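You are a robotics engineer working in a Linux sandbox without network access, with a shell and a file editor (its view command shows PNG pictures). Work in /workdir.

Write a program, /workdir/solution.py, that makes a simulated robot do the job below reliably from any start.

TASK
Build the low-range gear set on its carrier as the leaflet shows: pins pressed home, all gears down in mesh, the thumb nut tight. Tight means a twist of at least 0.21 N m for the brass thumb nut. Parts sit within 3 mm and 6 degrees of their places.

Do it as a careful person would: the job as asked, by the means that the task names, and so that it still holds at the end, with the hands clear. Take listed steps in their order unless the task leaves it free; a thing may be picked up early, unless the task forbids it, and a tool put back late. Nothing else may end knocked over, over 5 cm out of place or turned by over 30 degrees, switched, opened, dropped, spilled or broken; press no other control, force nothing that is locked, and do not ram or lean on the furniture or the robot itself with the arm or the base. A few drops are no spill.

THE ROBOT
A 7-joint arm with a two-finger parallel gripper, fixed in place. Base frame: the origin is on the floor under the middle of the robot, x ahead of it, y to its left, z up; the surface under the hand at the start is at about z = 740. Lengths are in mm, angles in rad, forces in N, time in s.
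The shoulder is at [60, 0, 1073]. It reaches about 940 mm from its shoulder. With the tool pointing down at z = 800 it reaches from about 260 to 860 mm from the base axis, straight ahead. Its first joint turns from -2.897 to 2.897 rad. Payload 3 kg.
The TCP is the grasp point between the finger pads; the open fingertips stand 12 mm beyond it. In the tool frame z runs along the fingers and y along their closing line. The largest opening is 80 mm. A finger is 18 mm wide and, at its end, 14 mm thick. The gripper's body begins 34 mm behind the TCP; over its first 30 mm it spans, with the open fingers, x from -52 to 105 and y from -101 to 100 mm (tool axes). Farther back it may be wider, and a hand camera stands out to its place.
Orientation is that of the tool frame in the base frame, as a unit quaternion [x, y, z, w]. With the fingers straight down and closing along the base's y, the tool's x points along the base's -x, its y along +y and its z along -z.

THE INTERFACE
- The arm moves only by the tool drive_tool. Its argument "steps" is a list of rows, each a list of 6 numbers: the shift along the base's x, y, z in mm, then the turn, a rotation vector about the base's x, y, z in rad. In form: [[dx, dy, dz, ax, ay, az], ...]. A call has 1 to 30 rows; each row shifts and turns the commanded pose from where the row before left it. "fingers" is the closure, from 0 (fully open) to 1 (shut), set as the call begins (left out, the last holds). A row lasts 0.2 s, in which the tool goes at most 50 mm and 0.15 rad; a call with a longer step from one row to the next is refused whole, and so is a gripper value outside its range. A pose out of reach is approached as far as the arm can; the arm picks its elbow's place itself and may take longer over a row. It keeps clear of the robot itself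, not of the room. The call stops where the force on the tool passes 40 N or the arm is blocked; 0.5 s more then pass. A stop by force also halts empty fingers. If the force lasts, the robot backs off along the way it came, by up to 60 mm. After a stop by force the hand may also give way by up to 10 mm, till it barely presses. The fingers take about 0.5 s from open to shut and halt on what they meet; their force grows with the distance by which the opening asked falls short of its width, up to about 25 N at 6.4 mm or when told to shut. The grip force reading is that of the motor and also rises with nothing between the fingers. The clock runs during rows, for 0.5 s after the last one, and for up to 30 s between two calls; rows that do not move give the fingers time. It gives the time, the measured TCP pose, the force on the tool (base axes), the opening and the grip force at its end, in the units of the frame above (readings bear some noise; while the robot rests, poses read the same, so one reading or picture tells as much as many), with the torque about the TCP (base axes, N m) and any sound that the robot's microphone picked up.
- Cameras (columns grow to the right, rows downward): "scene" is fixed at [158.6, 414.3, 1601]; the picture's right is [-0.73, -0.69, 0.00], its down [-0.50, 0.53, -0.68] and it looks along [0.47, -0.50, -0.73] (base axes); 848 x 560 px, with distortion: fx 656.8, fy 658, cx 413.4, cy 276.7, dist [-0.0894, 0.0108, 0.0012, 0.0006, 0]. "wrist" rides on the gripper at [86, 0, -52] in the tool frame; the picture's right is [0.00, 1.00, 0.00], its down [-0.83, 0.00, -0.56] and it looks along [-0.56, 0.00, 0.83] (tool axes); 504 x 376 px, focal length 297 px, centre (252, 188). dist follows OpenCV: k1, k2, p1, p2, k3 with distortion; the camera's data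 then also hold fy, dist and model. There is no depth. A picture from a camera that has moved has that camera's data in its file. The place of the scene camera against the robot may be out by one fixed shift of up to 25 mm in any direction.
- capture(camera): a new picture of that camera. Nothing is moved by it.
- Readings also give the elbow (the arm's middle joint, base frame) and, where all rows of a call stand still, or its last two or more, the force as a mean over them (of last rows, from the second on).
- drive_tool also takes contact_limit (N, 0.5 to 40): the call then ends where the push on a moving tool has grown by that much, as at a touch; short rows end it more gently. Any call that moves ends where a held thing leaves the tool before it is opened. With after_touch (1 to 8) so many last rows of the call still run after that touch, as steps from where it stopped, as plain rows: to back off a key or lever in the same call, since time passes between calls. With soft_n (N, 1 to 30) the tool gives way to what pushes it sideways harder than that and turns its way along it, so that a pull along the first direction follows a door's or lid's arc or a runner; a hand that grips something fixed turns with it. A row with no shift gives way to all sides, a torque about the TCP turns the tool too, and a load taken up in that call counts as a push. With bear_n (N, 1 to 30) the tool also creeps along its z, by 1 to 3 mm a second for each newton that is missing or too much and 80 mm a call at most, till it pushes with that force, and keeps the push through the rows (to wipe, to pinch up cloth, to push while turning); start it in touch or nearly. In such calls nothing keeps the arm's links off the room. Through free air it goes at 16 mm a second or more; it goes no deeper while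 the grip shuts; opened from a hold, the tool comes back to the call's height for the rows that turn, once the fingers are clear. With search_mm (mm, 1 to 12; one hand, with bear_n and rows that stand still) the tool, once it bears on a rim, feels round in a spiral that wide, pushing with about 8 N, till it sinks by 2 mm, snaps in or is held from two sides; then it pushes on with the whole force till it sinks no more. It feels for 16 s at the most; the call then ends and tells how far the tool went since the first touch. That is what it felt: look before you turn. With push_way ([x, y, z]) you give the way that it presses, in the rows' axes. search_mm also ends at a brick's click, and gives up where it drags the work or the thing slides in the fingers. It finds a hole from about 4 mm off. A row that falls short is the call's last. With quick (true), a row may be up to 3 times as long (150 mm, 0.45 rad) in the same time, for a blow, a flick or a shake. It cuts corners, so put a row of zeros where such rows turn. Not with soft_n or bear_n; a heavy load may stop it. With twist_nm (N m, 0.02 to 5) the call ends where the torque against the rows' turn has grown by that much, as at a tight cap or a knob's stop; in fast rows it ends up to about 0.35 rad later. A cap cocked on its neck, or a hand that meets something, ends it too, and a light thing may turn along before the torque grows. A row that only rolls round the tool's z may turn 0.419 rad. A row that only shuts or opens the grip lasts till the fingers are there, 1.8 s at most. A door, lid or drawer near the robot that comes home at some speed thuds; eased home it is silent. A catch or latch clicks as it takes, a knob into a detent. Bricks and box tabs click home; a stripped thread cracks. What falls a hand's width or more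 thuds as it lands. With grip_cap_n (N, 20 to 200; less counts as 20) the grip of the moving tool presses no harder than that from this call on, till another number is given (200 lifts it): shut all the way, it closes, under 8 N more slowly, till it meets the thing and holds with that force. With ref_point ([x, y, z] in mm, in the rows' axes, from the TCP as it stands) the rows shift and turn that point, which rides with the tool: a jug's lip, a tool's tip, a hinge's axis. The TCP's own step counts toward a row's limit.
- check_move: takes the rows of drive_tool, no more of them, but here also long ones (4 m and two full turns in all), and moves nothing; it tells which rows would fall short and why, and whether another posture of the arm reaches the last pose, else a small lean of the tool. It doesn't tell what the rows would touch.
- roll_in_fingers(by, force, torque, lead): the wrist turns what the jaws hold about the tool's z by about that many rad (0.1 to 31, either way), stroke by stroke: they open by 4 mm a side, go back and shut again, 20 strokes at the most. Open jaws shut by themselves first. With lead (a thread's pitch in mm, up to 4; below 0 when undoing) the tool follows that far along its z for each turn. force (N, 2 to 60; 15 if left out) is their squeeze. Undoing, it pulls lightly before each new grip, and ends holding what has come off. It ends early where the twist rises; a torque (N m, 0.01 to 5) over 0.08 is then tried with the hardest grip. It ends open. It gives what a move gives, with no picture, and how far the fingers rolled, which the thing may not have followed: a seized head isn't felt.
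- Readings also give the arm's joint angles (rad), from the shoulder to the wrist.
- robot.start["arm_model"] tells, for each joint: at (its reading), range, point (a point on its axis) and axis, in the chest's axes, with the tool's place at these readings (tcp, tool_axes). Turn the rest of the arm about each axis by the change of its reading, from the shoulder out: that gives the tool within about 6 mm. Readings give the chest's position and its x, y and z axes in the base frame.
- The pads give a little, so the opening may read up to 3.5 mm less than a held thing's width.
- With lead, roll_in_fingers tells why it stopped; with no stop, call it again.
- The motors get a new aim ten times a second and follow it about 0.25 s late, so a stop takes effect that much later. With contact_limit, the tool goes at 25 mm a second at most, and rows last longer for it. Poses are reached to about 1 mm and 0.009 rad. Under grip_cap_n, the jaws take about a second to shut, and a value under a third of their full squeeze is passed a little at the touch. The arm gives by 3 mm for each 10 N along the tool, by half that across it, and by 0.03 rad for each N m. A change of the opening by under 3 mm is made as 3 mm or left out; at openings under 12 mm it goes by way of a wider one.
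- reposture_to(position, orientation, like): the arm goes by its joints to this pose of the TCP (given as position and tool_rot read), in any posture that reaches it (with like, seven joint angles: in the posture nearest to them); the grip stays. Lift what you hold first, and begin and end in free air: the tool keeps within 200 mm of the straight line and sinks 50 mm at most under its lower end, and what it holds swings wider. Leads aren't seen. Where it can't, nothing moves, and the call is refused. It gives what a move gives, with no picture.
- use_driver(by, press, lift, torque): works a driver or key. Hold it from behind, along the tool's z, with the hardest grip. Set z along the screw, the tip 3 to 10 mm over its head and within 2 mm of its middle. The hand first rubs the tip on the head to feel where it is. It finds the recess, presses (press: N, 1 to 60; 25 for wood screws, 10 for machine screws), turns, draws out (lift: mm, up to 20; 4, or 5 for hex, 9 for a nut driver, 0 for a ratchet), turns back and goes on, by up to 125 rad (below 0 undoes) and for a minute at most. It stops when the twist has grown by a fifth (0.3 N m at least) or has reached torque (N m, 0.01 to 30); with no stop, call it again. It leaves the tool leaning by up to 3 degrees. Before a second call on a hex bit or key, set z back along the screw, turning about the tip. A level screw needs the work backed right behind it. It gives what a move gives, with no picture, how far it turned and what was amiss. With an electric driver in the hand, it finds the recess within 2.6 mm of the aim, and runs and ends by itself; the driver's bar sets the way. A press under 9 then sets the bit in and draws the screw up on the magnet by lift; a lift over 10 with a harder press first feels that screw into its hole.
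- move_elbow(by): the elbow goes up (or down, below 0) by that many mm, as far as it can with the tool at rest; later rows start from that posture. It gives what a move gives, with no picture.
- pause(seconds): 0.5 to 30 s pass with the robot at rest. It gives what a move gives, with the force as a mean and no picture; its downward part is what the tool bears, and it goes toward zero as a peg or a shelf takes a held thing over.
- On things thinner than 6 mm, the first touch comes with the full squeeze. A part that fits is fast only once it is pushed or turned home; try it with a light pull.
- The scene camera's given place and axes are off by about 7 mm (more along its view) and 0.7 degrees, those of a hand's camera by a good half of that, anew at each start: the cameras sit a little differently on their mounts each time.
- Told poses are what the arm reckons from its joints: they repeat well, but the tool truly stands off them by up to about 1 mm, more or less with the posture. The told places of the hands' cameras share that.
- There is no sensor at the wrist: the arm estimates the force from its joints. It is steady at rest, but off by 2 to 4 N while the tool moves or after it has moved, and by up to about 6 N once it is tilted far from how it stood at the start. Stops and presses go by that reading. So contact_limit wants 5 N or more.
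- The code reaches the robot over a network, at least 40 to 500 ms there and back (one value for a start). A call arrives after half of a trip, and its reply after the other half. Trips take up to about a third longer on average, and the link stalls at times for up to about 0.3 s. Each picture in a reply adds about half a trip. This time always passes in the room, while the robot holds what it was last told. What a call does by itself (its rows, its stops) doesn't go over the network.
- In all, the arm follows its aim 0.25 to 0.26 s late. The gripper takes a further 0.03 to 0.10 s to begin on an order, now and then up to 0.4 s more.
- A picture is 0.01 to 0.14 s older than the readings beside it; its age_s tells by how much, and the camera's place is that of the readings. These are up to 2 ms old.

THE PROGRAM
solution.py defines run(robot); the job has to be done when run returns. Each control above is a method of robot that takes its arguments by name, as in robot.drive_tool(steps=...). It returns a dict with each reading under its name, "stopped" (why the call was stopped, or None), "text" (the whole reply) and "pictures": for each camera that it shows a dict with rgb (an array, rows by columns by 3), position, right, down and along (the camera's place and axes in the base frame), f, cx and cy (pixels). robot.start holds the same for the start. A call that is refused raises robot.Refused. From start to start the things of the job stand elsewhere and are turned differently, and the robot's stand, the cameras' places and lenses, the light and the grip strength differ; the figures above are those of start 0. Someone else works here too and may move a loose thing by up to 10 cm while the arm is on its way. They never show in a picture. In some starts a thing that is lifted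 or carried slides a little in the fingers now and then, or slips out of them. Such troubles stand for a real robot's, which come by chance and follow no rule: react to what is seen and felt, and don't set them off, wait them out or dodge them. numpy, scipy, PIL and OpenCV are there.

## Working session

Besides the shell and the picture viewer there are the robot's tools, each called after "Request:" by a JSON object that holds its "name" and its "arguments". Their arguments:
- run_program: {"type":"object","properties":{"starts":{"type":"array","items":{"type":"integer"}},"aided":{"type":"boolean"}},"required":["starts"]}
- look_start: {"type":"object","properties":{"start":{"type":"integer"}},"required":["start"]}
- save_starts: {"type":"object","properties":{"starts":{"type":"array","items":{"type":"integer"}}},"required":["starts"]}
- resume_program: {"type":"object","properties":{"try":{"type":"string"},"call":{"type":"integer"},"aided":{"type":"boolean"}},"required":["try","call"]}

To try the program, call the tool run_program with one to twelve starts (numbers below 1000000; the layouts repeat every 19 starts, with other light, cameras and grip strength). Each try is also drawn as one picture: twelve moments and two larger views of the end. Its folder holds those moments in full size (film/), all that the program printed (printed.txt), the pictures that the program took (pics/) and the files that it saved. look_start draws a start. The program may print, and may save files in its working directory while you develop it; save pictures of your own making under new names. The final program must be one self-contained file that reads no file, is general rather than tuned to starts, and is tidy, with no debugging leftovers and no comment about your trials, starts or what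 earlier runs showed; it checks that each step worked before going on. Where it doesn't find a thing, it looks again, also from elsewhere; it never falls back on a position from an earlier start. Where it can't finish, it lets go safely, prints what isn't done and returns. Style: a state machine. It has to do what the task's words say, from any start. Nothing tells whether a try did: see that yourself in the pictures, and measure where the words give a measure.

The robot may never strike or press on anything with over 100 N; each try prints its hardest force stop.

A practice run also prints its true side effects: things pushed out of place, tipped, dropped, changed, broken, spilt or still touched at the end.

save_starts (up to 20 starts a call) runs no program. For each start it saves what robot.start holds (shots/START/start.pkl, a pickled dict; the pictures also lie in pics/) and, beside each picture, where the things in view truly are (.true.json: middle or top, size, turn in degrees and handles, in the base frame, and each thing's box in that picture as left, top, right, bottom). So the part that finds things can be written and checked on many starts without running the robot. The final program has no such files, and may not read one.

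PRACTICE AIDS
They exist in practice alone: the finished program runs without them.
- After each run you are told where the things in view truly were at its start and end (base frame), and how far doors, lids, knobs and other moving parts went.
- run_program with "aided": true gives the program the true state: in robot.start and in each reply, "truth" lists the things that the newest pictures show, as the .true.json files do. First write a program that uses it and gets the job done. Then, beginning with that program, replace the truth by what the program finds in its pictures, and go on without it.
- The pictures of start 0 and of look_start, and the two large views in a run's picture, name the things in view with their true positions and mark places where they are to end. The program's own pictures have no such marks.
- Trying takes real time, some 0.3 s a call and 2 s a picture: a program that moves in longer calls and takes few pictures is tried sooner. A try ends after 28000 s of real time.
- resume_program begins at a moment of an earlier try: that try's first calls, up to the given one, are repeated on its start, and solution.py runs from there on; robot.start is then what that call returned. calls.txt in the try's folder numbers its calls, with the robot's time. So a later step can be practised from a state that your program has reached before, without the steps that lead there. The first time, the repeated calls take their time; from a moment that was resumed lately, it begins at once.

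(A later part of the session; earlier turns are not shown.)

```bash
cd /workdir && ls && cat o1.txt o2.txt | grep '^ ' | sort -k1,1 -s | paste - - | head -100; wc -l src/*.py
```

```text
base.py
cal.pkl
d0.npy
dev.py
ed.py
exp.py
exp2.py
exp3.py
exp4.py
exp4_tab.py
geo.py
inhand.pkl
inhand2.pkl
last.sh
lg.py
m1.py
m2.py
m3.py
mk.sh
mk4.sh
mont.py
o1.txt
o2.txt
pics
rep.py
runs
shots
solution.py
spy.py
src
src_v1
src_v2
src_v3
start0
t1.py
t10.py
t11.py
t12.py
t13.py
t14.py
t15.py
t16.py
t17.py
t18.py
t19.py
t2.py
t20.py
t21.py
t22.py
t23.py
t24.py
t25.py
t26.py
t3.py
t4.py
t5.py
t6.py
t7.py
t8.py
t9.py
v
  TRUE  030 64 4 pin - 0.88 gap 24 err 1.3 tilt 90/90	  TRUE  030 94 4 pin - 0.90 gap 30 err 0.4 tilt 89/90
  TRUE  030 162 4 pin - 0.76 gap 1 err 1.2 tilt 69/112	  TRUE  030 186 4 pin C 0.72 gap 2 err 0.9 tilt 69/112
  TRUE  030 214 4 pin - 0.84 gap 20 err 1.2 tilt 90/90	  TRUE  030 283 4 pin C 0.82 gap 0 err 1.6 tilt 0/0
  TRUE  030 316 4 pin C 0.83 gap 0 err 1.6 tilt 0/0	  TRUE  030 392 4 pin C 0.81 gap 0 err 1.5 tilt 0/0
  TRUE  031 68 4 bush C 0.82 gap -1 err 4.1 tilt 78/81	  TRUE  031 130 4 bush C 0.85 gap 0 err 2.4 tilt 98/98
  TRUE  033 69 4 gear C 0.89 gap -3 err 2.5 tilt 80/90	  TRUE  033 87 4 gear C 0.92 gap -1 err 2.6 tilt 90/90
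  TRUE  033 105 4 gear C 0.90 gap -2 err 2.6 tilt 90/90	  TRUE  033 127 4 gear - 0.93 gap 30 err 0.7 tilt 90/90
  TRUE  033 201 4 gear C 0.82 gap -2 err 2.4 tilt 0/0	  TRUE  033 284 4 gear C 0.93 gap 1 err 1.4 tilt 13/17
  TRUE  038 65 4 pin C 0.83 gap 2 err 1.9 tilt 90/90	  TRUE  038 80 4 pin - 0.77 gap 1 err 1.3 tilt 89/90
  TRUE  038 108 4 pin - 0.90 gap 30 err 1.1 tilt 90/90	  TRUE  038 149 3 pin - 0.88 gap 30 err 1.6 tilt 89/90
  TRUE  038 187 3 pin - 0.55 gap 30 err 2.0 tilt 0/180	  TRUE  039 67 4 beari C 0.94 gap 0 err 1.5 tilt 90/90
  TRUE  039 91 4 beari - 0.84 gap 30 err 1.1 tilt 87/90	  TRUE  039 123 4 beari - 0.82 gap 30 err 0.7 tilt 89/90
  TRUE  039 193 4 beari C 0.28 gap 0 err 2.3 tilt 0/0	  TRUE  039 330 4 beari C 0.28 gap 0 err 2.9 tilt 0/0
  TRUE  037 43 4 cross - 0.85 gap 30 err 1.0 tilt 179/180	  TRUE  037 76 4 cross - 0.88 gap 30 err 2.0 tilt 0/0
  TRUE  037 140 4 cross - 0.77 gap -1 err 0.9 tilt 10/10	  false 030 351 4 pin - 0.50 gap 3 [ 737. -179.  745.]
  false 030 368 4 pin - 0.32 gap 10 [634. -70. 745.]	  false 031 274 4 bush - 0.10 gap 1 [530. -65. 758.]
  false 031 291 3 bush - 0.13 gap 16 [516.  12. 752.]	  false 031 305 1 bush - 0.08 gap 8 [516.  10. 762.]
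  false 031 310 4 bush - 0.07 gap -1 [ 494. -166.  766.]	  false 031 327 1 bush - 0.20 gap 0 [ 761. -133.  778.]
  false 031 333 3 bush - 0.13 gap 0 [ 757. -140.  776.]	  false 031 346 4 bush - 0.20 gap -2 [858.  21. 796.]
  false 031 363 4 bush - 0.21 gap 0 [571. 133. 778.]	  false 031 380 4 bush - 0.14 gap -2 [ 794. -208.  759.]
  false 039 206 4 beari - 0.28 gap -1 [560. 667. 773.]	  false 039 222 4 beari - 0.12 gap 0 [203. 526. 759.]
  false 039 239 1 beari - 0.41 gap 0 [723. 363. 779.]	  false 039 245 3 beari - 0.23 gap 0 [697. 423. 759.]
  false 039 258 4 beari - 0.07 gap 0 [470. 189. 779.]	  false 039 274 3 beari - 0.41 gap -1 [709. 541. 814.]
  false 039 293 3 beari - 0.30 gap -1 [703. 552. 814.]	  false 039 310 1 beari - 0.13 gap 1 [727. 535. 759.]
  false 037 32 4 cross C 0.01 gap -0 [682.  57. 847.]	  near  030 294 4 pin - 0.32 gap 0 err 42.9 tilt 0/0
  near  038 163 1 pin - 0.55 gap 30 err 20.8 tilt 39/90	  near  038 181 1 pin - 0.61 gap 30 err 26.4 tilt 42/180
  near  037 129 4 cross C 0.34 gap 1 err 43.0 tilt 99/10	
  408 src/10_core.py
  430 src/20_see.py
  236 src/25_bench.py
  120 src/30_arm.py
  397 src/40_job.py
 1591 total
```

```bash
cd /workdir && cat src/10_core.py src/20_see.py
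```

```text
"""Builds the low-range planetary gear set on its carrier, in the leaflet's order.

Lengths are in mm, angles in rad, forces in N; places are in the robot's base frame.
"""
import re
from collections import Counter, namedtuple
from contextlib import suppress
from dataclasses import dataclass, field, replace
from functools import cache, cached_property
from itertools import product

import cv2
import numpy as np
from scipy.ndimage import gaussian_filter1d, map_coordinates
from scipy.optimize import least_squares
from scipy.spatial.transform import Rotation

PI = np.pi
UP = np.array([0.0, 0.0, 1.0])
RANDOM = np.random.default_rng(0)

# The robot.
SHOULDER = np.array([60.0, 0.0, 1073.0])
MAX_OPENING = 80.0
FINGERTIP, PALM, PAD = 12.0, 34.0, 9.0      # beyond, behind and beside the TCP
YAW_RANGE = (-1.8, 3.4)             # of the tool, from the direction in which the arm points
LEANS = (0.0, -0.25, 0.25, -0.45, 0.42, -0.55, -0.65, -0.75, -0.85)   # of the tool in a grasp, best first
EASY_STRETCH, FULL_STRETCH = 700.0, 718.0   # from the shoulder to the wrist

# The carrier on its base plate.
TABLE_Z = 740.0
PLATE_Z, PLATE_HALF, BOLT_CIRCLE = TABLE_Z + 9.0, 86.0, 102.0
DISC_Z, DISC_R = TABLE_Z + 40.0, 52.1
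RIM_Z, RIM_INNER, RIM_OUTER = TABLE_Z + 49.5, 58.8, 68.0
PIN_CIRCLE, HOLE_R = 40.0, 6.0
PIN_TOP, SHAFT_TOP = DISC_Z + 43.0, DISC_Z + 72.0

# The pin rack and the leaflet on its stand (half depth and half width).
RACK_Z, RACK_HALF = TABLE_Z + 20.0, (90.0, 22.0)
RACK_FLOOR, RACK_SLOTS = TABLE_Z + 4.0, (-66.0, -22.0, 22.0, 66.0)
LEAFLET_Z, LEAFLET_HALF = TABLE_Z + 265.0, (96.0, 210.0)

# Heights of the TCP.
SURVEY_Z = TABLE_Z + 290.0
CARRY_Z = SHAFT_TOP + 65.0
ROUND_Z = SHAFT_TOP + 45.0               # to look at the carrier from all round
CLEAR_Z = SHAFT_TOP + 25.0               # with the fingertips over the shaft
OVER_SHAFT_Z = SHAFT_TOP - PALM + 1.5    # with the palm just over the shaft

# Where the hand stops to look the table over: distance from the shoulder, and angle from the carrier.
SURVEY_STOPS = ((330, -0.75), (330, 0.0), (330, 0.75), (580, 0.66), (580, 0.22), (580, -0.22), (580, -0.66))


@dataclass(frozen=True)
class Kind:
    name: str
    count: int
    finish: str     # its colour class in pictures
    likeness: float  # the least score at which a picture is taken to show it
    body: tuple     # stacked cylinders, as (radius, from, to) over its foot
    face: tuple     # inner and outer radius of its top face
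    width: float    # the jaws' opening on it
    grip: float     # height of the TCP over its foot
    entry: float    # height of its foot where it first meets the carrier
    seat: float     # height of its foot when home

    @property
    def radius(self):
        return self.body[0][0]

    @property
    def bore(self):
        return 8.1 if self.face[0] > 8 else 5.2

    @property
    def height(self):
        return self.body[-1][2]

    @cache
    def shell(self, grown=0.0):
        """Points `grown` outside its surface, about its middle, with its axis up."""
        tubes = [(0 * UP, radius + grown, low - grown, high + grown) for radius, low, high in self.body]
        if self is RING:
            tubes.append((0 * UP, RING_BORE - grown, -grown, self.height + grown))
        if self is CROSS:
            tubes += [(eye, EYE_FACE[1] + grown, -grown, EYE_HEIGHT + grown) for eye in pin_places(0, 0)]
        points = np.vstack([centre + radius * spokes(12 if radius < 30 else 36) + z * UP
                            for centre, radius, low, high in tubes
                            for z in np.linspace(low, high, 2 + int((high - low) / 12))])
        if self is CROSS and grown > 0:
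            in_arms = np.abs(np.abs(points[:, 0]) - np.abs(points[:, 1])) < 13
            points = points[~in_arms | (points[:, 2] > 18) | (np.hypot(*points.T[:2]) > PIN_CIRCLE)]
        return points - self.height / 2 * UP


PIN = Kind("pin", 4, "steel", 0.6, ((5, 0, 53),), (0, 4.8), 9.3, 42, DISC_Z, DISC_Z - 10)
BUSH = Kind("bush", 4, "bronze", 0.55, ((11, 0, 10), (8, 10, 32)), (5.4, 7.8), 15.4, 26, PIN_TOP, DISC_Z)
BEARING = Kind("thrust bearing", 1, "steel", 0.78, ((19, 0, 10),), (9.2, 19.1), 37.3, 13.5, SHAFT_TOP, DISC_Z)
SUN = Kind("sun gear", 1, "black", 0.55, ((26, 0, 20),), (9.3, 21.6), 51.5, 18, SHAFT_TOP, DISC_Z + 10)
PLANET = Kind("planet gear", 4, "steel", 0.63, ((18, 0, 20),), (9.0, 13.5), 35.2, 17, PIN_TOP, DISC_Z + 10)
RING = Kind("ring gear", 1, "black", 0.6, ((65, 0, 20),), (59.0, 64.8), 11.0, 16, PIN_TOP, DISC_Z + 10)
CROSS = Kind("carrier cross", 1, "steel", 0.4, ((16, 0, 24),), (10.0, 15.8), 31.6, 22, SHAFT_TOP, DISC_Z + 32)
NUT = Kind("thumb nut", 1, "brass", 0.5, ((16, 0, 17),), (5.3, 15.8), 31.5, 14, SHAFT_TOP, DISC_Z + 56)
BUILD_ORDER = (PIN, BUSH, BEARING, SUN, PLANET, RING, CROSS, NUT)

RING_BORE, RING_WALL = 55.0, 59.5   # radii of the ring's teeth, and of the jaws' pinch on it
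NUT_PITCH = 1.5
NUT_PROOF, NUT_FIRM = 0.25, 0.45    # twists in N m: the least that it has to bear, the most that it is given
EYE_HEIGHT, EYE_FACE = 8.0, (6.8, 11.5)   # the cross's four eyes

# Pushes on a pin, taken in turn: the depth by which the arm gives (about 2 N a mm), and the slant to the base.
PRESSES = ((7.5, 0.0), (8.0, 0.2), (10.0, 0.3), (12.0, 0.2))


# ---------------------------------------------------------------- geometry

def heading(angle):
    """Level unit vector(s) at the given angle(s) from the base's x."""
    angle = np.asarray(angle, float)
    return np.stack([np.cos(angle), np.sin(angle), np.zeros_like(angle)], -1)


def at(place, z):
    return np.array([place[0], place[1], z], float)


def wrap(angle, period=2 * PI):
    return (angle + period / 2) % period - period / 2


def azimuth(place):
    return float(np.arctan2(place[1] - SHOULDER[1], place[0] - SHOULDER[0]))


def apart(a, b):
    """Level distance between two places."""
    return float(np.hypot(a[0] - b[0], a[1] - b[1]))


def ramp(value, zero, one):
    return np.clip((value - zero) / (one - zero), 0, 1)


def spokes(count):
    return heading(np.arange(count) * 2 * PI / count)


class Pose(namedtuple("Pose", "p yaw lean", defaults=(0.0,))):
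    """Tool pose: the camera looks towards `yaw`, and `lean` swings the fingertips that way."""

    @property
    def axes(self):
        return Rotation.from_euler("yz", [PI - self.lean, self.yaw]).as_matrix()

    def raised(self, by):
        return self._replace(p=self.p + by * UP)

    def level(self, z):
        return self._replace(p=at(self.p, z))


def between(start, end, shift, turn):
    """Poses from after `start` to `end`, at most `shift` and `turn` from one to the next."""
    count = int(np.ceil(max(np.linalg.norm(end.p - start.p) / shift,
                            np.hypot(end.yaw - start.yaw, end.lean - start.lean) / turn, 1)))
    return [Pose(*(a + (b - a) * k / count for a, b in zip(start, end))) for k in range(1, count + 1)]


def finger_corners(opening, side):
    """Corners of one finger in the tool frame."""
    return np.array([[x, side * (opening / 2 + y), z] for x in (-10, 10)
                     for y, z in ((0, FINGERTIP), (14, FINGERTIP), (0, -36), (28, -36))])


# ---------------------------------------------------------------- pictures

BRIGHT = np.array([1, 1, 1]) / 3
BLUE = np.array([-1.0, 0.0, 1.0])

# Points on an edge, its direction there, its outward side, and the colour that grows outward.
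Edge = namedtuple("Edge", "points along outward colour")


def circle(centre, radius, colour, count=60):
    out = spokes(count)
    return Edge(centre + radius * out, np.cross(UP, out), out, colour)


EDGE0 = 0.025
def disc(size):
    return cv2.getStructuringElement(cv2.MORPH_ELLIPSE, (size, size))


class View:
    """One picture with its camera; `mount` corrects the told place and axes, `cast` the colours."""

    def __init__(self, picture, mount=None, cast=1.0):
        self.rgb = (np.asarray(picture["rgb"]) / cast).astype(np.float32)
        self.told_place = np.array(picture["position"], float)
        self.told_axes = np.stack([picture[k] for k in ("right", "down", "along")], 1)
        self.focal = np.array([picture["f"], picture.get("fy", picture["f"])])
        self.middle = np.array([picture["cx"], picture["cy"]]) - 0.5
        self.dist = np.array(picture.get("dist", np.zeros(5)), float)
        self.free = np.ones(self.rgb.shape[:2], np.float32)
        self.unchanged = np.zeros_like(self.free)   # pixels that look as expected
        self.cluttered = np.zeros_like(self.free)   # pixels that show known things, of an unknown look
        self.remount(np.zeros(6) if mount is None else mount)

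    def remount(self, mount):
        self.place = self.told_place + self.told_axes @ mount[:3]
        self.axes = self.told_axes @ Rotation.from_rotvec(mount[3:] / 1000).as_matrix()

    def hide_fingers(self, tcp, axes, opening):
        for side in (-1, 1):
            self.free *= 1 - self.cover(tcp + finger_corners(opening, side) @ axes.T)

    def project(self, points):
        local = (points - self.place) @ self.axes
        flat = np.clip(local[..., :2] / np.maximum(local[..., 2:], 1.0), -1.3, 1.3)
        if self.dist.any():
            k1, k2, p1, p2, k3 = self.dist
            x, y = flat[..., 0], flat[..., 1]
            r2 = x * x + y * y
            gain = 1 + r2 * (k1 + r2 * (k2 + r2 * k3))
            flat = np.stack([x * gain + 2 * p1 * x * y + p2 * (r2 + 2 * x * x),
                             y * gain + 2 * p2 * x * y + p1 * (r2 + 2 * y * y)], -1)
        return flat * self.focal + self.middle

    def lift(self, pixel, z):
        """The point at height z that is seen at a pixel."""
        ray = self.axes @ np.append((pixel - self.middle) / self.focal, 1.0)
        return self.place + ray * (z - self.place[2]) / ray[2]

    @cached_property
    def classes(self):
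        """How much each pixel looks like the table mat and like each finish, from 0 to 1."""
        r, g, b = cv2.split(cv2.GaussianBlur(self.rgb, (0, 0), 0.6))
        total = r + g + b + 6
        blue, red = (b - r) / total, (r - g) / total
        light = total / np.median(total[blue > 0.12] if (blue > 0.12).any() else total)
        grey = ramp(blue, 0.13, 0.06) * ramp(blue, -0.15, -0.09)
        warmth = red / np.maximum(-blue, 0.05)
        mat = ramp(blue, 0.09, 0.14) * ramp((b - g) / total, 0.03, 0.06) * ramp(light, 0.25, 0.4)
        unshaded = b * cv2.GaussianBlur(mat, (0, 0), 12) / (cv2.GaussianBlur(b * mat, (0, 0), 12) + 0.01)
        plate = ramp(red, 0.07, 0.14) * ramp(warmth, 0.68, 0.8)
        return {"mat": mat,
                "ground": np.maximum(mat * ramp(unshaded, 0.62, 0.82), plate) * self.free,
                "steel": grey * ramp(light, 0.65, 0.95),
                "black": grey * ramp(light, 0.22, 0.38) * (1 - 0.6 * ramp(light, 0.9, 1.25)),
                "brass": ramp(blue, -0.04, -0.13) * ramp(warmth, 0.48, 0.34) * ramp(light, 0.45, 0.7),
                "bronze": ramp(red, 0.0, 0.07) * ramp(warmth, 0.25, 0.4) * ramp(warmth, 0.95, 0.8),
                "wood": ramp(blue, 0.05, -0.02) * ramp(blue, -0.13, -0.09) * ramp(light, 0.9, 1.25)}

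    @cached_property
    def bare(self):
        """The ground, less what lies between sharp edges: polished steel that mirrors it."""
        light = np.log(cv2.GaussianBlur(self.rgb.mean(2), (0, 0), 0.9) + 15)
        edges = ramp(np.hypot(*np.gradient(light)), EDGE0, 1.6 * EDGE0) * self.free
        things = cv2.morphologyEx(np.maximum(edges, self.free - self.classes["ground"]), cv2.MORPH_CLOSE, disc(17))
        return np.minimum(self.classes["ground"], 1 - cv2.erode(things, disc(5)))

    def compare(self, expected, within=1.0):
        """Marks the pixels that look as expected; shade counts for less than a new colour or pattern."""
        near = np.ones((3, 3), np.uint8)
        new, old = (np.log(cv2.GaussianBlur(rgb, (0, 0), 0.9) + 25) for rgb in (self.rgb, expected))

        def beyond(now, before):
            return np.maximum(now - cv2.dilate(before, near), 0) - np.maximum(cv2.erode(before, near) - now, 0)

        light = beyond(new.mean(2), old.mean(2))
        colour = beyond(*(image[..., 0] - image[..., 2] for image in (new, old)))
        pattern = beyond(*(image.mean(2) - cv2.GaussianBlur(image.mean(2), (0, 0), 2.5) for image in (new, old)))
        change = np.max([light / 0.1, -light / 0.45, np.abs(colour) / 0.15, np.abs(pattern) / 0.05], 0)
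        changed = cv2.morphologyEx(cv2.medianBlur(ramp(change, 0.7, 1.3), 3), cv2.MORPH_CLOSE, disc(13))
        self.unchanged = (1 - changed) * within * self.free
        self.cluttered = self.cluttered * (1 - within)

    def compare_with(self, earlier):
        """Compares the carrier with an earlier view of it from nearly the same place."""
        size = self.free.shape[::-1]
        corners = np.float32([[0, 0], [1, 0], [1, 1], [0, 1]]) * np.float32(size)
        there = earlier.project(np.array([self.lift(corner, RIM_Z) for corner in corners]))
        warp = cv2.getPerspectiveTransform(there.astype(np.float32), corners)
        rgb, free = (cv2.warpPerspective(image, warp, size) for image in (earlier.rgb, earlier.free))
        self.compare(rgb * np.median((self.rgb + 5) / (rgb + 5), (0, 1)), free)

    def cover(self, points):
        """The pixels within the outline of some points."""
        points = np.linspace(points[:, None], points[None], 9).reshape(-1, 3)
        pixels = self.project(points[(points - self.place) @ self.axes[:, 2] > 5]).round().astype(np.int32)
        mask = np.zeros_like(self.free)
        return cv2.fillConvexPoly(mask, cv2.convexHull(pixels), 1) if len(pixels) else mask

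    def sample(self, image, points):
        """Values of a picture-sized array at a 2-D array of points; 0 outside the picture."""
        return cv2.remap(image, self.project(points).astype(np.float32), None, cv2.INTER_LINEAR)

    def trace(self, edge, reach):
        """Seeks an edge within `reach` px of its place: pixels, normals and which were found."""
        pixels = self.project(edge.points)
        normals = (self.project(edge.points + 0.1 * edge.along) - pixels)[:, ::-1] * [1, -1]
        normals /= np.linalg.norm(normals, axis=1, keepdims=True) + 1e-9
        outward = self.project(edge.points + 0.1 * edge.outward) - pixels
        normals *= np.sign((outward * normals).sum(1))[:, None]
        steps = np.arange(-reach - 2, reach + 2.01, 0.25)
        grid = (pixels[:, None] + steps[:, None] * normals[:, None]).transpose(2, 0, 1)[::-1]
        profile = map_coordinates(self.rgb @ edge.colour.astype(np.float32), grid, order=1, mode="nearest")
        slope = 4 * gaussian_filter1d(profile, 2.5, axis=1, order=1)[:, 8:-8]
        peak = slope.argmax(1)
        inner = np.clip(peak, 1, slope.shape[1] - 2)
        before, top, after = (slope[np.arange(len(peak)), inner + k] for k in (-1, 0, 1))
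        found = (peak == inner) & (top > 4)
        shift = steps[inner + 8] + 0.125 * (before - after) / np.minimum(before - 2 * top + after, -1e-6)
< truncated lines 314-552 >
...* PI) - 1

    def either_way_up(self):
        if self.kind in (BUSH, CROSS):
            return [self]
        ways = [self, replace(self, foot=2 * self.middle - self.foot, axis=-self.axis)]
        return [part for part in ways if part.axis[2] > -0.3]

    def blocks(self):
        kind = self.kind
        if self.axis[2] < 1:
            turn, points = np.arctan2(self.axis[1], self.axis[0]), self.points
            half = np.abs((points - self.middle) @ heading([turn, turn + PI / 2]).T).max(0)
            return [Block(self.middle, points[:, 2].max(), tuple(half), turn)]
        blocks = [Block(self.foot, self.foot[2] + top, radius=radius, hole=RING_BORE if kind is RING else -np.inf)
                  for radius, _, top in kind.body]
        if kind is CROSS:
            blocks += [Block(self.foot, self.foot[2] + EYE_HEIGHT, (PIN_CIRCLE, 0), self.turn + k * PI / 4, EYE_FACE[1])
                       for k in (-1, 1)]
        return blocks

    def pinches(self):
        """The plain ways to take it between the jaws: across its axis or, if it lies, from end to end."""
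        kind = self.kind
        heights = (kind.grip, 48, 34, 26) if kind is PIN and self.stray else (kind.grip,)
        for lean, yaw in product(LEANS, yaws_at(self.foot, np.arctan2(self.axis[1], self.axis[0]), PI / 32)):
            askew = abs(self.axis @ heading(yaw + PI / 2))
            if askew < 0.32:
                yield from (Pinch(part, height, yaw, lean) for part in self.either_way_up() for height in heights)
            elif askew > 0.98 and kind in (PIN, BUSH):
                yield Pinch(self, kind.height / 2, yaw, lean)


class Pinch(namedtuple("Pinch", "part height yaw lean shift depth", defaults=(0.0, 0.0))):
    """The jaws on a part: its axis, so high over its foot, lies by `shift` beside the TCP and by `depth` beyond it."""

    @property
    def askew(self):
        """How much the part's axis points along the jaws' closing line."""
        return abs(self.part.axis @ heading(self.yaw + PI / 2))

    @property
    def endwise(self):
        return self.askew > 0.9 and self.part.kind is not RING

    @property
    def width(self):
        kind = self.part.kind
        return kind.height if self.endwise else kind.width

    @property
    def point(self):
        """The point of the part that the pads take between them: on its axis, or in the ring's wall."""
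        part, y = self.part, heading(self.yaw + PI / 2)
        wall = (y - (y @ part.axis) * part.axis) / np.sqrt(1.0001 - self.askew ** 2)
        return part.foot + self.height * part.axis + (part.kind is RING) * RING_WALL * wall

    def jaws(self):
        """The TCP's pose, high enough to clear what the part rests on, and the opening that just passes the part."""
        part, kind, lean, points = self.part, self.part.kind, self.lean, self.part.points
        axes = Pose(part.foot, self.yaw, lean).axes
        overhang = max(-FINGERTIP * np.sin(lean) - PAD * np.cos(lean), 0) * (self.depth == 0)
        tcp = self.point - axes @ [self.shift, 0, self.depth] + 1.5 * overhang * heading(self.yaw)
        floor = part.foot[2] + (kind is CROSS) * EYE_HEIGHT if part.axis[2] == 1 else points[:, 2].min()
        tcp[2] = max(tcp[2], floor + FINGERTIP * np.cos(lean) + PAD * abs(np.sin(lean)) + 1.2)
        x, y, z = ((points - tcp) @ axes).T
        y = y[(np.abs(x) < PAD + 2) & (z < FINGERTIP + 3) & (np.abs(y) < (30 if kind is RING else 80))]
        if part.axis[2] == 1 or not len(y):
            return Pose(tcp, self.yaw, lean), self.width
        return Pose(tcp + (y.max() + y.min()) / 2 * axes[:, 1], self.yaw, lean), max(np.ptp(y), self.width)

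    @property
    def pose(self):
        return self.jaws()[0]

    @property
    def drawbacks(self):
        """How much less it is liked than a plain upright grasp, in mm of room."""
        return (20 * min(self.askew, np.sqrt(1.0001 - self.askew ** 2)) + 3 * self.endwise
                + 0.5 * abs(self.yaw - azimuth(self.part.foot)) + (self.height != self.part.kind.grip)
                + 12 * (not self.parking[1]) + (4 + 2 * abs(self.lean) if self.lean else 0))

    @property
    def parking(self):
        """The lean at which to set the part down, and whether it then stands."""
        if self.endwise:
            return 0.0, False
        upright = self.lean - self.part.tilt(self.yaw)
        least = 0.88 - np.arccos((8 - self.height) / 69)    # any further, and the gripper's plug meets the table
        slack = 0.0 if self.part.kind is PIN else 0.5       # from this much tilt, the part rocks upright
        if self.part.kind is CROSS and self.part.axis[2] < 0:
            least, slack = -1.57, 1.2                       # stood on two arms, it topples onto its foot
        quarters = max(np.ceil((least - slack - upright) / (PI / 2)), 0)
        return float(np.clip(upright + quarters * PI / 2, least, max(LEANS))), quarters == 0 and upright <= max(LEANS) + slack


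def slot_foot(rack, slot):
    return at(rack.centre + slot * heading(rack.turn), RACK_FLOOR)


def is_racked(views, pin):
    """Whether a pin stands in its slot, which would show as a dark hole if it didn't."""
    points = at(pin.foot, RACK_Z) + np.array([2.5, 15])[:, None, None] * spokes(12)
    lights = [view.sample(view.rgb, points).mean(2) for view in views if view.sample(view.free, points).all()]
    return bool(lights) and np.median([hole.mean() / np.median(wood) for hole, wood in lights]) > 0.46


def discount_rack(view, rack):
    """Marks the bare wood of the rack's top as holding nothing."""
    top = view.free * (view.cover(rack.corners(-1)[16:]) if rack else 0)
    if top.sum() > 500:
        view.compare(np.ones_like(view.rgb) * np.median(view.rgb[top > 0], 0), top)


def peaks(score, least, gap):
    """Indices of the separate peaks of a score map."""
    tops = (score >= cv2.dilate(score, np.ones((gap, gap), np.uint8))) & (score > least)
    return [tuple(index) for index in np.argwhere(tops)]


def face_scores(view, finish, face, grid):
    """How well a level ring-shaped face fits at each point of a grid."""
    step = grid[0, 1, 1] - grid[0, 0, 1]
    inner, outer = face
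    radius = np.linalg.norm(level_grid(np.zeros(3), outer + 8, step), axis=-1)
    on = (radius > inner + 0.5) & (radius < outer - 0.5)
    rim = on & (radius > outer - 4)
    around = (radius > outer + 1.5) & (radius < outer + 7)
    bore = radius < 0.72 * inner
    kernel = sum(weight * zone / max(zone.sum(), 1) for weight, zone in ((0.5, on), (0.5, rim), (-0.8, around), (-0.6, bore)))
    seen = view.sample(view.free, grid)
    image = view.sample(view.classes[finish], grid) * seen + 0.5 * (1 - seen)
    return cv2.filter2D(image, -1, kernel.astype(np.float32))


def find_by_face(view, kind, centre, half):
    """Upright parts of a kind within `half` of a centre, by their top faces."""
    grid = level_grid(at(centre, TABLE_Z + kind.height), half + 75, 1.25)
    score = face_scores(view, kind.finish, kind.face, grid)
    parts = [Part(kind, at(grid[index], TABLE_Z), 0.0, score[index]) for index in peaks(score, 0.3, 15)]
    if kind is CROSS:
        turns = np.arange(0, PI / 2, 0.015)
        for part in parts:
            near = level_grid(part.foot + EYE_HEIGHT * UP, 70, 1.0)
            eyes = np.array([pin_places(part.foot, turn) for turn in turns]) - near[0, 0]
            fits = map_coordinates(face_scores(view, "steel", EYE_FACE, near), eyes.T[:2], order=1).mean(0)
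            part.turn, part.score = turns[fits.argmax()], 0.25 * part.score + 0.75 * fits.max()
    return parts


def outline(view, kind, foot, axis):
    """The convex pixel outlines of a part's cylinders."""
    across = np.linalg.svd(axis[None])[2][1:]
    ring = spokes(24)[:, :2] @ across
    return [cv2.convexHull(view.project(np.vstack([foot + low * axis + radius * ring,
                                                   foot + high * axis + radius * ring])).astype(np.float32))[:, 0]
            for radius, low, high in kind.body]


def match_outline(view, image, kind, foot, axis, slack):
    """Shifts a part by up to `slack` till its outline best covers a class: its foot and the contrast."""
    hulls = outline(view, kind, foot, axis)
    scale = view.focal[0] / np.linalg.norm(foot - view.place)
    band, play = int(max(2, 3 * scale)), int(slack * scale) + 1
    corner = np.floor(np.vstack(hulls).min(0)).astype(int) - band - 1
    size = np.ceil(np.vstack(hulls).max(0)).astype(int) + band + 2 - corner
    inside = np.zeros(size[::-1], np.uint8)
    for hull in hulls:
        cv2.fillConvexPoly(inside, np.round((hull - corner) * 16).astype(np.int32), 1, shift=4)
    around = cv2.dilate(inside, disc(2 * band + 1)) - inside
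    kernel = (inside / inside.sum() - around / around.sum()).astype(np.float32)
    window = cv2.warpAffine(image, np.c_[np.eye(2), play - corner], tuple((size + 2 * play).tolist()))
    _, contrast, _, where = cv2.minMaxLoc(cv2.matchTemplate(window, kernel, cv2.TM_CCORR))
    middle = foot + kind.height / 2 * axis
    return foot + view.lift(view.project(middle) + np.array(where) - play, middle[2]) - middle, contrast


def find_by_outline(view, kind, centre, half):
    image = view.classes[kind.finish] * view.free
    grid = level_grid(at(centre, TABLE_Z + kind.height / 2), half + 20, 2.0)
    parts = []
    for index in peaks(cv2.GaussianBlur(view.sample(image, grid), (0, 0), 3), 0.35, 9):
        foot, contrast = match_outline(view, image, kind, at(grid[index], TABLE_Z), UP, 14)
        parts.append(Part(kind, foot, 0.0, contrast))
    return parts


def find_parts(view, kind, centre, half):
    finder = find_by_outline if kind is BUSH else find_by_face
    return finder(view, kind, centre, half)


def face_edges(view, kind, foot, turn):
    """The edges of an upright part that fix its place best."""
    top = foot + kind.height * UP
    if kind is RING:
        edge = circle(top, kind.face[1], BLUE, 90)
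        edge.points[edge.outward @ (view.place - foot) > kind.radius, 2] = foot[2]
        return [edge]
    if kind is PIN:
        return [circle(top - 0.5 * UP, kind.face[1], -BRIGHT, 40)]
    if kind is BEARING:
        return [circle(top, kind.face[0], BRIGHT, 40), circle(top, kind.face[1], -BRIGHT, 60)]
    edges = [circle(top - 1.3 * UP, kind.bore, BRIGHT, 40)]
    if kind is CROSS:
        edges += [circle(eye, EYE_FACE[1], -BRIGHT, 30) for eye in pin_places(foot + EYE_HEIGHT * UP, turn)]
    return edges


def refine(view, part):
    """Fits a part's place to its edges in a close view."""
    def model(values):
        return [(view, edge) for edge in face_edges(view, part.kind, at(values, part.foot[2]), values[2])]

    values, share = fit_edges(model, np.r_[part.foot[:2], part.turn], (5, 3, 2), spread=[3, 3, 0.05])
    if share > 0.4 and apart(values, part.foot) < 4:
        part.foot, part.turn = at(values, part.foot[2]), values[2]


class Relief:
    """The heights of the known things round a place, on a grid of 1 mm."""

    def __init__(self, obstacles, place, half):
        self.grid = level_grid(at(place, 0), half, 1.0)
        self.heights = np.max([block.height(self.grid) for block in obstacles], 0).astype(np.float32)

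    def cells(self, points):
        index = np.clip(points[..., :2] - self.grid[0, 0, :2] + 0.5, 0, len(self.grid) - 1).astype(int)
        return index[..., 0], index[..., 1]

    def shadow(self, eye):
        """The heights under which a point is hidden from an eye."""
        middle = (eye - self.grid[0, 0])[1::-1]
        shadow = self.heights
        for share in np.arange(0.02, 0.8, 0.01):
            on_the_way = cv2.warpAffine(self.heights, np.c_[(1 - share) * np.eye(2), share * middle],
                                        shadow.shape, flags=cv2.WARP_INVERSE_MAP)
            shadow = np.maximum(shadow, (on_the_way - share * eye[2]) / (1 - share))
        return shadow


TILTS = np.r_[np.linspace(0, PI, 24), [0] * 6, [PI / 2] * 8]     # from which the search for a fallen part starts


def fit_pose(views, kind, place, reach, relief):
    """The pose near a place in which a part, resting on something, best fills the hull that the views leave."""
    layers = []
    for view in views:
        bare = cv2.GaussianBlur(np.maximum(view.bare, view.unchanged), (0, 0), 1)
        new = (1 - bare) * view.free * (1 - 0.85 * view.cluttered)
        layers.append((view, np.dstack([bare, new, new * view.classes[kind.finish]]), relief.shadow(view.place)))
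    inset = 2.5 if kind in (SUN, PLANET) else 1.5
    inner, outer = kind.shell(-inset), kind.shell(3.0)
    shares = [share for share in (0.7, 0.85) if kind.radius * share > kind.bore + 3 and kind not in (RING, CROSS)]
    solid = np.vstack([inner * [share, share, 1] for share in [1] + shares])

    def filled(points):
        """Of each set of points: how much of it is in something new, and in something of the part's finish."""
        cells = relief.cells(points)
        shown = np.array([view.sample(image, points) * (points[..., 2] > shadow[cells])[..., None]
                          for view, image, shadow in layers])
        hull = (1 - shown[..., 0].max(0)) * np.minimum(shown[..., 1].sum(0) / 1.5, 1)
        return hull.mean(1), shown[..., 2].sum((0, 2)) / (shown[..., 1].sum((0, 2)) + 0.3 * points.shape[1])

    count = 8000
    middles = at(place, 0) + RANDOM.uniform(-reach, reach, (count, 3))
    turns = Rotation.from_euler("zyz", RANDOM.uniform(-PI, PI, (count, 3)) * [1, 0, 1]
                                + np.outer(RANDOM.choice(TILTS, count), [0, 1, 0]))
    for spread in np.geomspace(6, 0.2, 30):
        axes = turns.as_matrix().transpose(0, 2, 1)
        lowest = (relief.heights[relief.cells(solid @ axes + middles[:, None])] + inset - (solid @ axes)[..., 2]).max(1)
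        middles[:, 2] = np.clip(middles[:, 2], lowest, lowest + 6)
        (inside, finish), (around, _) = (filled(points @ axes + middles[:, None]) for points in (inner, outer))
        aloft = middles[:, 2] - lowest + 100 * (lowest + (solid @ axes)[..., 2].min(1) > place[2] + reach)
        scores = inside * (0.55 + 0.45 * ramp(finish, 0, 0.5)) - 0.6 * around - 0.01 * aloft
        order = np.argsort(-scores)
        middle, (ahead, _, axis), score = middles[order[0]], axes[order[0]], scores[order[0]]
        best = np.repeat(order[:70], 10)
        steps = RANDOM.normal(size=(2, len(best), 3)) * spread * (np.arange(len(best)) % 10 / 9)[:, None]
        middles, turns = middles[best] + steps[0], Rotation.from_rotvec(steps[1] / np.abs(inner).max()) * turns[best]
    axis = axis if axis[2] > 0 or kind in (BUSH, CROSS) else -axis
    axis = UP if np.linalg.norm(axis - UP) * np.abs(inner).max() < 3.5 else axis
    part = Part(kind, middle - kind.height / 2 * axis, 0.0, score, None, True, axis)
    part.turn = np.arctan2(*(ahead @ part.axes)[1::-1])
    gap = min(part.points[:, 2].min() - np.array([TABLE_Z, PLATE_Z, RACK_Z, DISC_Z]), key=abs)
    part.foot[2] -= gap if abs(gap) < 3.5 else 0.0
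    return part
```

```bash
cd /workdir && sed -n 310,408p src/10_core.py; sed -n 1,150p src/20_see.py
```

```text
        inner = np.clip(peak, 1, slope.shape[1] - 2)
        before, top, after = (slope[np.arange(len(peak)), inner + k] for k in (-1, 0, 1))
        found = (peak == inner) & (top > 4)
        shift = steps[inner + 8] + 0.125 * (before - after) / np.minimum(before - 2 * top + after, -1e-6)
        pixels = pixels + np.where(found, shift, 0)[:, None] * normals
        return pixels, normals, found & (map_coordinates(self.free, pixels.T[::-1], order=0) > 0)


def fit_edges(model, start, reaches, spread=None):
    """Fits the parameters of `model`, which yields (view, edge) pairs, to the pictures.

    Returns them with the share of the edges' points that lie on an edge in the pictures.
    """
    start = values = np.array(start, float)
    spread = np.full(len(start), 30.0) if spread is None else np.array(spread, float)
    for reach in reaches:
        traces = [view.trace(edge, reach) for view, edge in model(values)]

        def misses(trial):
            gaps = [((view.project(edge.points) - pixels) * normals).sum(1)[found]
                    for (view, edge), (pixels, normals, found) in zip(model(trial), traces)]
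            return np.concatenate(gaps + [0.3 * (trial - start) / spread])

        result = least_squares(misses, values, loss="cauchy", f_scale=0.2 * reach, x_scale=spread, max_nfev=15)
        values = result.x
    hits = np.count_nonzero(np.abs(result.fun[:-len(start)]) < 0.8)
    return values, hits / sum(len(found) for _, _, found in traces)


def level_grid(centre, half, step):
    """A square of level points about a centre; x runs down its rows, y along its columns."""
    ticks = np.arange(-round(half / step), round(half / step) + 1) * step
    return centre + np.stack(np.broadcast_arrays(ticks[:, None], ticks[None], 0.0), -1)


# ---------------------------------------------------------------- finding the carrier

def find_plate(view):
    """Middle and turn of the red base plate, or None."""
    r, g, b = cv2.split(cv2.GaussianBlur(view.rgb, (0, 0), 0.8))
    red = ((r > 1.6 * g + 5) & (r > 1.6 * b + 5) & (g < 1.6 * b + 5)) * view.free
    step = 2.0
    grid = level_grid(at(SHOULDER + [400, 0, 0], PLATE_Z), 900, step)
    mask = (view.sample(red.astype(np.float32), grid) > 0.5).astype(np.uint8)
    _, labels = cv2.connectedComponents(cv2.dilate(mask, np.ones((3, 3), np.uint8)))
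    sizes = np.bincount(labels[mask > 0], minlength=1) * step ** 2
    for label in np.argsort(-sizes)[:6]:
        if sizes[label] < 4000:
            break
        points = grid[(labels == label) & (mask > 0)][:, :2].astype(np.float32)
        turns = np.arange(0, PI / 2, 0.01)
        spans = np.stack([points @ heading(turns + k * PI / 2)[:, :2].T for k in range(2)])
        low, high = spans.min(1), spans.max(1)
        on_border = ((spans < low[:, None] + 5) | (spans > high[:, None] - 5)).sum((0, 1))
        k = on_border.argmax()
        if np.abs(high[:, k] - low[:, k] - 2 * PLATE_HALF).max() < 22:
            middle = (high[:, k] + low[:, k]) / 2
            return at(middle @ heading([turns[k], turns[k] + PI / 2]), DISC_Z), turns[k]
    return None


def pin_places(centre, turn):
    return centre + PIN_CIRCLE * heading(turn + PI / 4 + np.arange(4) * PI / 2)


def carrier_edges(view, centre, turn):
    yield circle(at(centre, RIM_Z), RIM_INNER, BRIGHT, 90)
    yield circle(at(centre, RIM_Z), RIM_OUTER, -BRIGHT, 90)
    yield circle(at(centre, DISC_Z), DISC_R, -BRIGHT, 90)
    for hole in pin_places(at(centre, DISC_Z), turn):
        yield circle(hole, HOLE_R, BRIGHT, 24)


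def fit_carrier(views, centre):
    """Finds the bare carrier and the hand camera's mount together from views all round it."""
    turns = np.arange(0, PI / 2, 0.02)
    holes = np.array([pin_places(centre, turn) for turn in turns])
    shade = sum(view.sample(cv2.GaussianBlur(view.rgb, (0, 0), 4), holes).sum((1, 2)) for view in views)
    turn = turns[shade.argmin()]

    def model(values):
        for view in views:
            view.remount(values[3:])
            for edge in carrier_edges(view, values[:2], values[2]):
                yield view, edge

    values, share = fit_edges(model, np.r_[centre[:2], turn, np.zeros(6)], (14, 9, 5, 3, 2, 1.5),
                              spread=[20, 20, 0.2, 4, 4, 4, 7, 7, 7])
    return at(values, DISC_Z), values[2], values[3:], share


def refit_carrier(view, centre):
    """The carrier's middle as the arm reckons it in its present posture."""
    def model(values):
        return [(view, circle(at(values, RIM_Z), RIM_INNER, BRIGHT, 90)),
                (view, circle(at(values, RIM_Z), RIM_OUTER, -BRIGHT, 90))]

    values, share = fit_edges(model, centre[:2], (4, 2.5, 1.5), spread=[1, 1])
    return at(values, DISC_Z) if share > 0.25 and apart(values, centre) < 2 else centre

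# ---------------------------------------------------------------- the bench and what stands on it

@dataclass
class Block:
    """An upright obstacle: a rectangle, widened by `radius`, less a round `hole`; a wedge rises along its x."""
    centre: np.ndarray
    top: float
    half: tuple = (0.0, 0.0)
    turn: float = 0.0
    radius: float = 0.0
    wedge: bool = False
    hole: float = -np.inf

    def local(self, points):
        return (points - self.centre) @ heading([self.turn, self.turn + PI / 2]).T

    def beside(self, points):
        """Level distance from its outline, below 0 inside."""
        over = np.abs(self.local(points)) - self.half
        out = np.linalg.norm(np.maximum(over, 0), axis=-1) + np.minimum(over.max(-1), 0)
        return np.maximum(out - self.radius, self.hole - out)

    def corners(self, grown):
        """Points round its foot and its top, `grown` outside it."""
        local = np.sign(spokes(16) + 1e-6)[:, :2] * self.half + (self.radius + grown) * spokes(16)[:, :2]
        foot = at(self.centre, TABLE_Z) + local @ heading([self.turn, self.turn + PI / 2])
        return np.vstack([foot, foot[(local[:, 0] > 0) | (not self.wedge)] + (self.top - TABLE_Z) * UP])

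    def height(self, points):
        """The height of its top over places, or of the table beside it."""
        rise = ramp(self.local(points)[..., 0], -self.half[0], self.half[0]) if self.wedge else 1.0
        return np.where(self.beside(points) < 0, TABLE_Z + rise * (min(self.top, SURVEY_Z) - TABLE_Z), TABLE_Z)

    def distance(self, points):
        above = points[..., 2] - self.top
        if self.wedge:
            slope = np.arctan2(self.top - TABLE_Z, 2 * self.half[0])
            above = above * np.cos(slope) + (self.half[0] - self.local(points)[..., 0]) * np.sin(slope)
        return np.maximum(self.beside(points), above)


def mosaic(views, name, grid):
    """A colour class on a level grid: its mean and its peak over the views that show each point."""
    seen = np.array([view.sample(view.free, grid) > 0.99 for view in views])
    values = np.array([view.sample(view.classes[name], grid) for view in views]) * seen
    return (values.sum(0) / np.maximum(seen.sum(0), 1)).astype(np.float32), values.max(0)


def match_rectangle(image, grid, half, turns):
    """The rectangle that is high inside and low around: its middle, turn and contrast."""
    step = grid[0, 1, 1] - grid[0, 0, 1]
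    patch = level_grid(np.zeros(3), np.hypot(*half) + 20, step)
    best = (None, 0.0, -np.inf)
    for turn in turns:
        gap = Block(np.zeros(3), 0, half, turn).beside(patch)
        inside, around = (gap < 0) & (gap > -22), (gap > 0) & (gap < 16)
        score = cv2.filter2D(image, -1, (inside / inside.sum() - around / around.sum()).astype(np.float32))
        if score.max() > best[2]:
            best = (grid.reshape(-1, 3)[score.argmax()], turn, score.max())
    return best


def find_table(views, centre, forward):
    """The outline of the mat, and the leaflet's stand on it (or None)."""
    grid = level_grid(at(centre, TABLE_Z), 900, 5.0)
    mat = mosaic(views, "mat", grid)[1]
    _, labels = cv2.connectedComponents(cv2.morphologyEx(
        (mat > 0.6).astype(np.uint8), cv2.MORPH_OPEN, np.ones((5, 5), np.uint8)))
    axes = heading([forward, forward + PI / 2])
    spans = grid[labels == np.bincount(labels.ravel())[1:].argmax() + 1] @ axes.T
    low, high = np.percentile(spans, [0.05, 99.95], axis=0)
    table = Block(at((low + high) / 2 @ axes, TABLE_Z), TABLE_Z, tuple((high - low) / 2), forward)
    covered = np.where(table.beside(grid) < 0, 1 - mat, 0.4).astype(np.float32)
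    middle, turn, contrast = match_rectangle(covered, grid, LEAFLET_HALF, forward + np.arange(-0.5, 0.5, 0.02))
    return table, fit_leaflet(views, middle, turn) if contrast > 0.35 else None


def fit_leaflet(views, middle, turn):
    """Fits the leaflet's stand to the lower edge and the two sides of its sloping face."""
    def model(values):
        back, left = heading(values[2] + np.array([0, PI / 2]))
        front, across = at(values, TABLE_Z) - LEAFLET_HALF[0] * back, LEAFLET_HALF[1] * left
        slope = 2 * LEAFLET_HALF[0] * back + (LEAFLET_Z - TABLE_Z) * UP
        edges = [Edge(np.linspace(front - across, front + across, 80), left, -back, BLUE)]
        edges += [Edge(front + side * across + np.linspace(0, 0.3, 30)[:, None] * slope, slope / 300, side * left, BLUE)
                  for side in (-1, 1)]
        return list(product(views, edges))

    values, _ = fit_edges(model, np.r_[middle[:2], turn], (12, 6, 3, 2), spread=[8, 8, 0.05])
    return Block(at(values, TABLE_Z), LEAFLET_Z, LEAFLET_HALF, values[2], wedge=True)


def find_rack(views, table, is_open):
    grid = level_grid(at(table.centre, RACK_Z), max(table.half) + 50, 3.0)
    wood = np.where(is_open(grid), mosaic(views, "wood", grid)[0], 0.3).astype(np.float32)
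    middle, turn, contrast = match_rectangle(wood, grid, RACK_HALF, np.arange(0, PI, 0.05))
    return fit_rack(views, Block(middle, RACK_Z, RACK_HALF, turn))[0] if contrast > 0.45 else None


def fit_rack(views, rack):
    """Fits the rack's outline: the foot of sides that face the camera, the top of the others."""
    def model(values):
        for view in views:
            for k in range(4):
                out, along = heading(values[2] + k * PI / 2 + np.array([0, PI / 2]))
                middle = at(values, RACK_Z) + RACK_HALF[k % 2] * out
                if (view.place - rack.centre) @ heading(rack.turn + k * PI / 2) > RACK_HALF[k % 2]:
                    middle[2] = TABLE_Z
                points = middle + np.linspace(-0.9, 0.9, 30)[:, None] * RACK_HALF[1 - k % 2] * along
                yield view, Edge(points, along, out, BLUE)

    values, share = fit_edges(model, np.r_[rack.centre[:2], rack.turn], (10, 6, 3, 2), spread=[5, 5, 0.05])
    return Block(at(values, RACK_Z), RACK_Z, RACK_HALF, values[2]), share


# ---------------------------------------------------------------- finding parts

@dataclass(eq=False)
class Part:
    kind: Kind
    foot: np.ndarray    # the middle of its lower face
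    turn: float = 0.0
    score: float = 1.0
    slot: float = None  # a pin's place along the rack
    stray: bool = False  # whether it is anywhere but upright on the mat or in the rack
    axis: np.ndarray = field(default_factory=UP.copy)

    @property
    def middle(self):
        return self.foot + self.kind.height / 2 * self.axis

    @property
    def axes(self):
        towards = np.arctan2(self.axis[1], self.axis[0])
        return Rotation.from_euler("zyz", [self.turn - towards, np.arccos(self.axis[2]), towards]).as_matrix()

    @property
    def points(self):
        return self.middle + self.kind.shell() @ self.axes.T

    def tilt(self, yaw):
        """How far its top leans towards the camera of a hand with that yaw, from -1 up."""
        return (np.arctan2(-self.axis @ heading(yaw), self.axis[2]) + 1) % (2 * PI) - 1

    def either_way_up(self):
        if self.kind in (BUSH, CROSS):
            return [self]
        ways = [self, replace(self, foot=2 * self.middle - self.foot, axis=-self.axis)]
        return [part for part in ways if part.axis[2] > -0.3]
```

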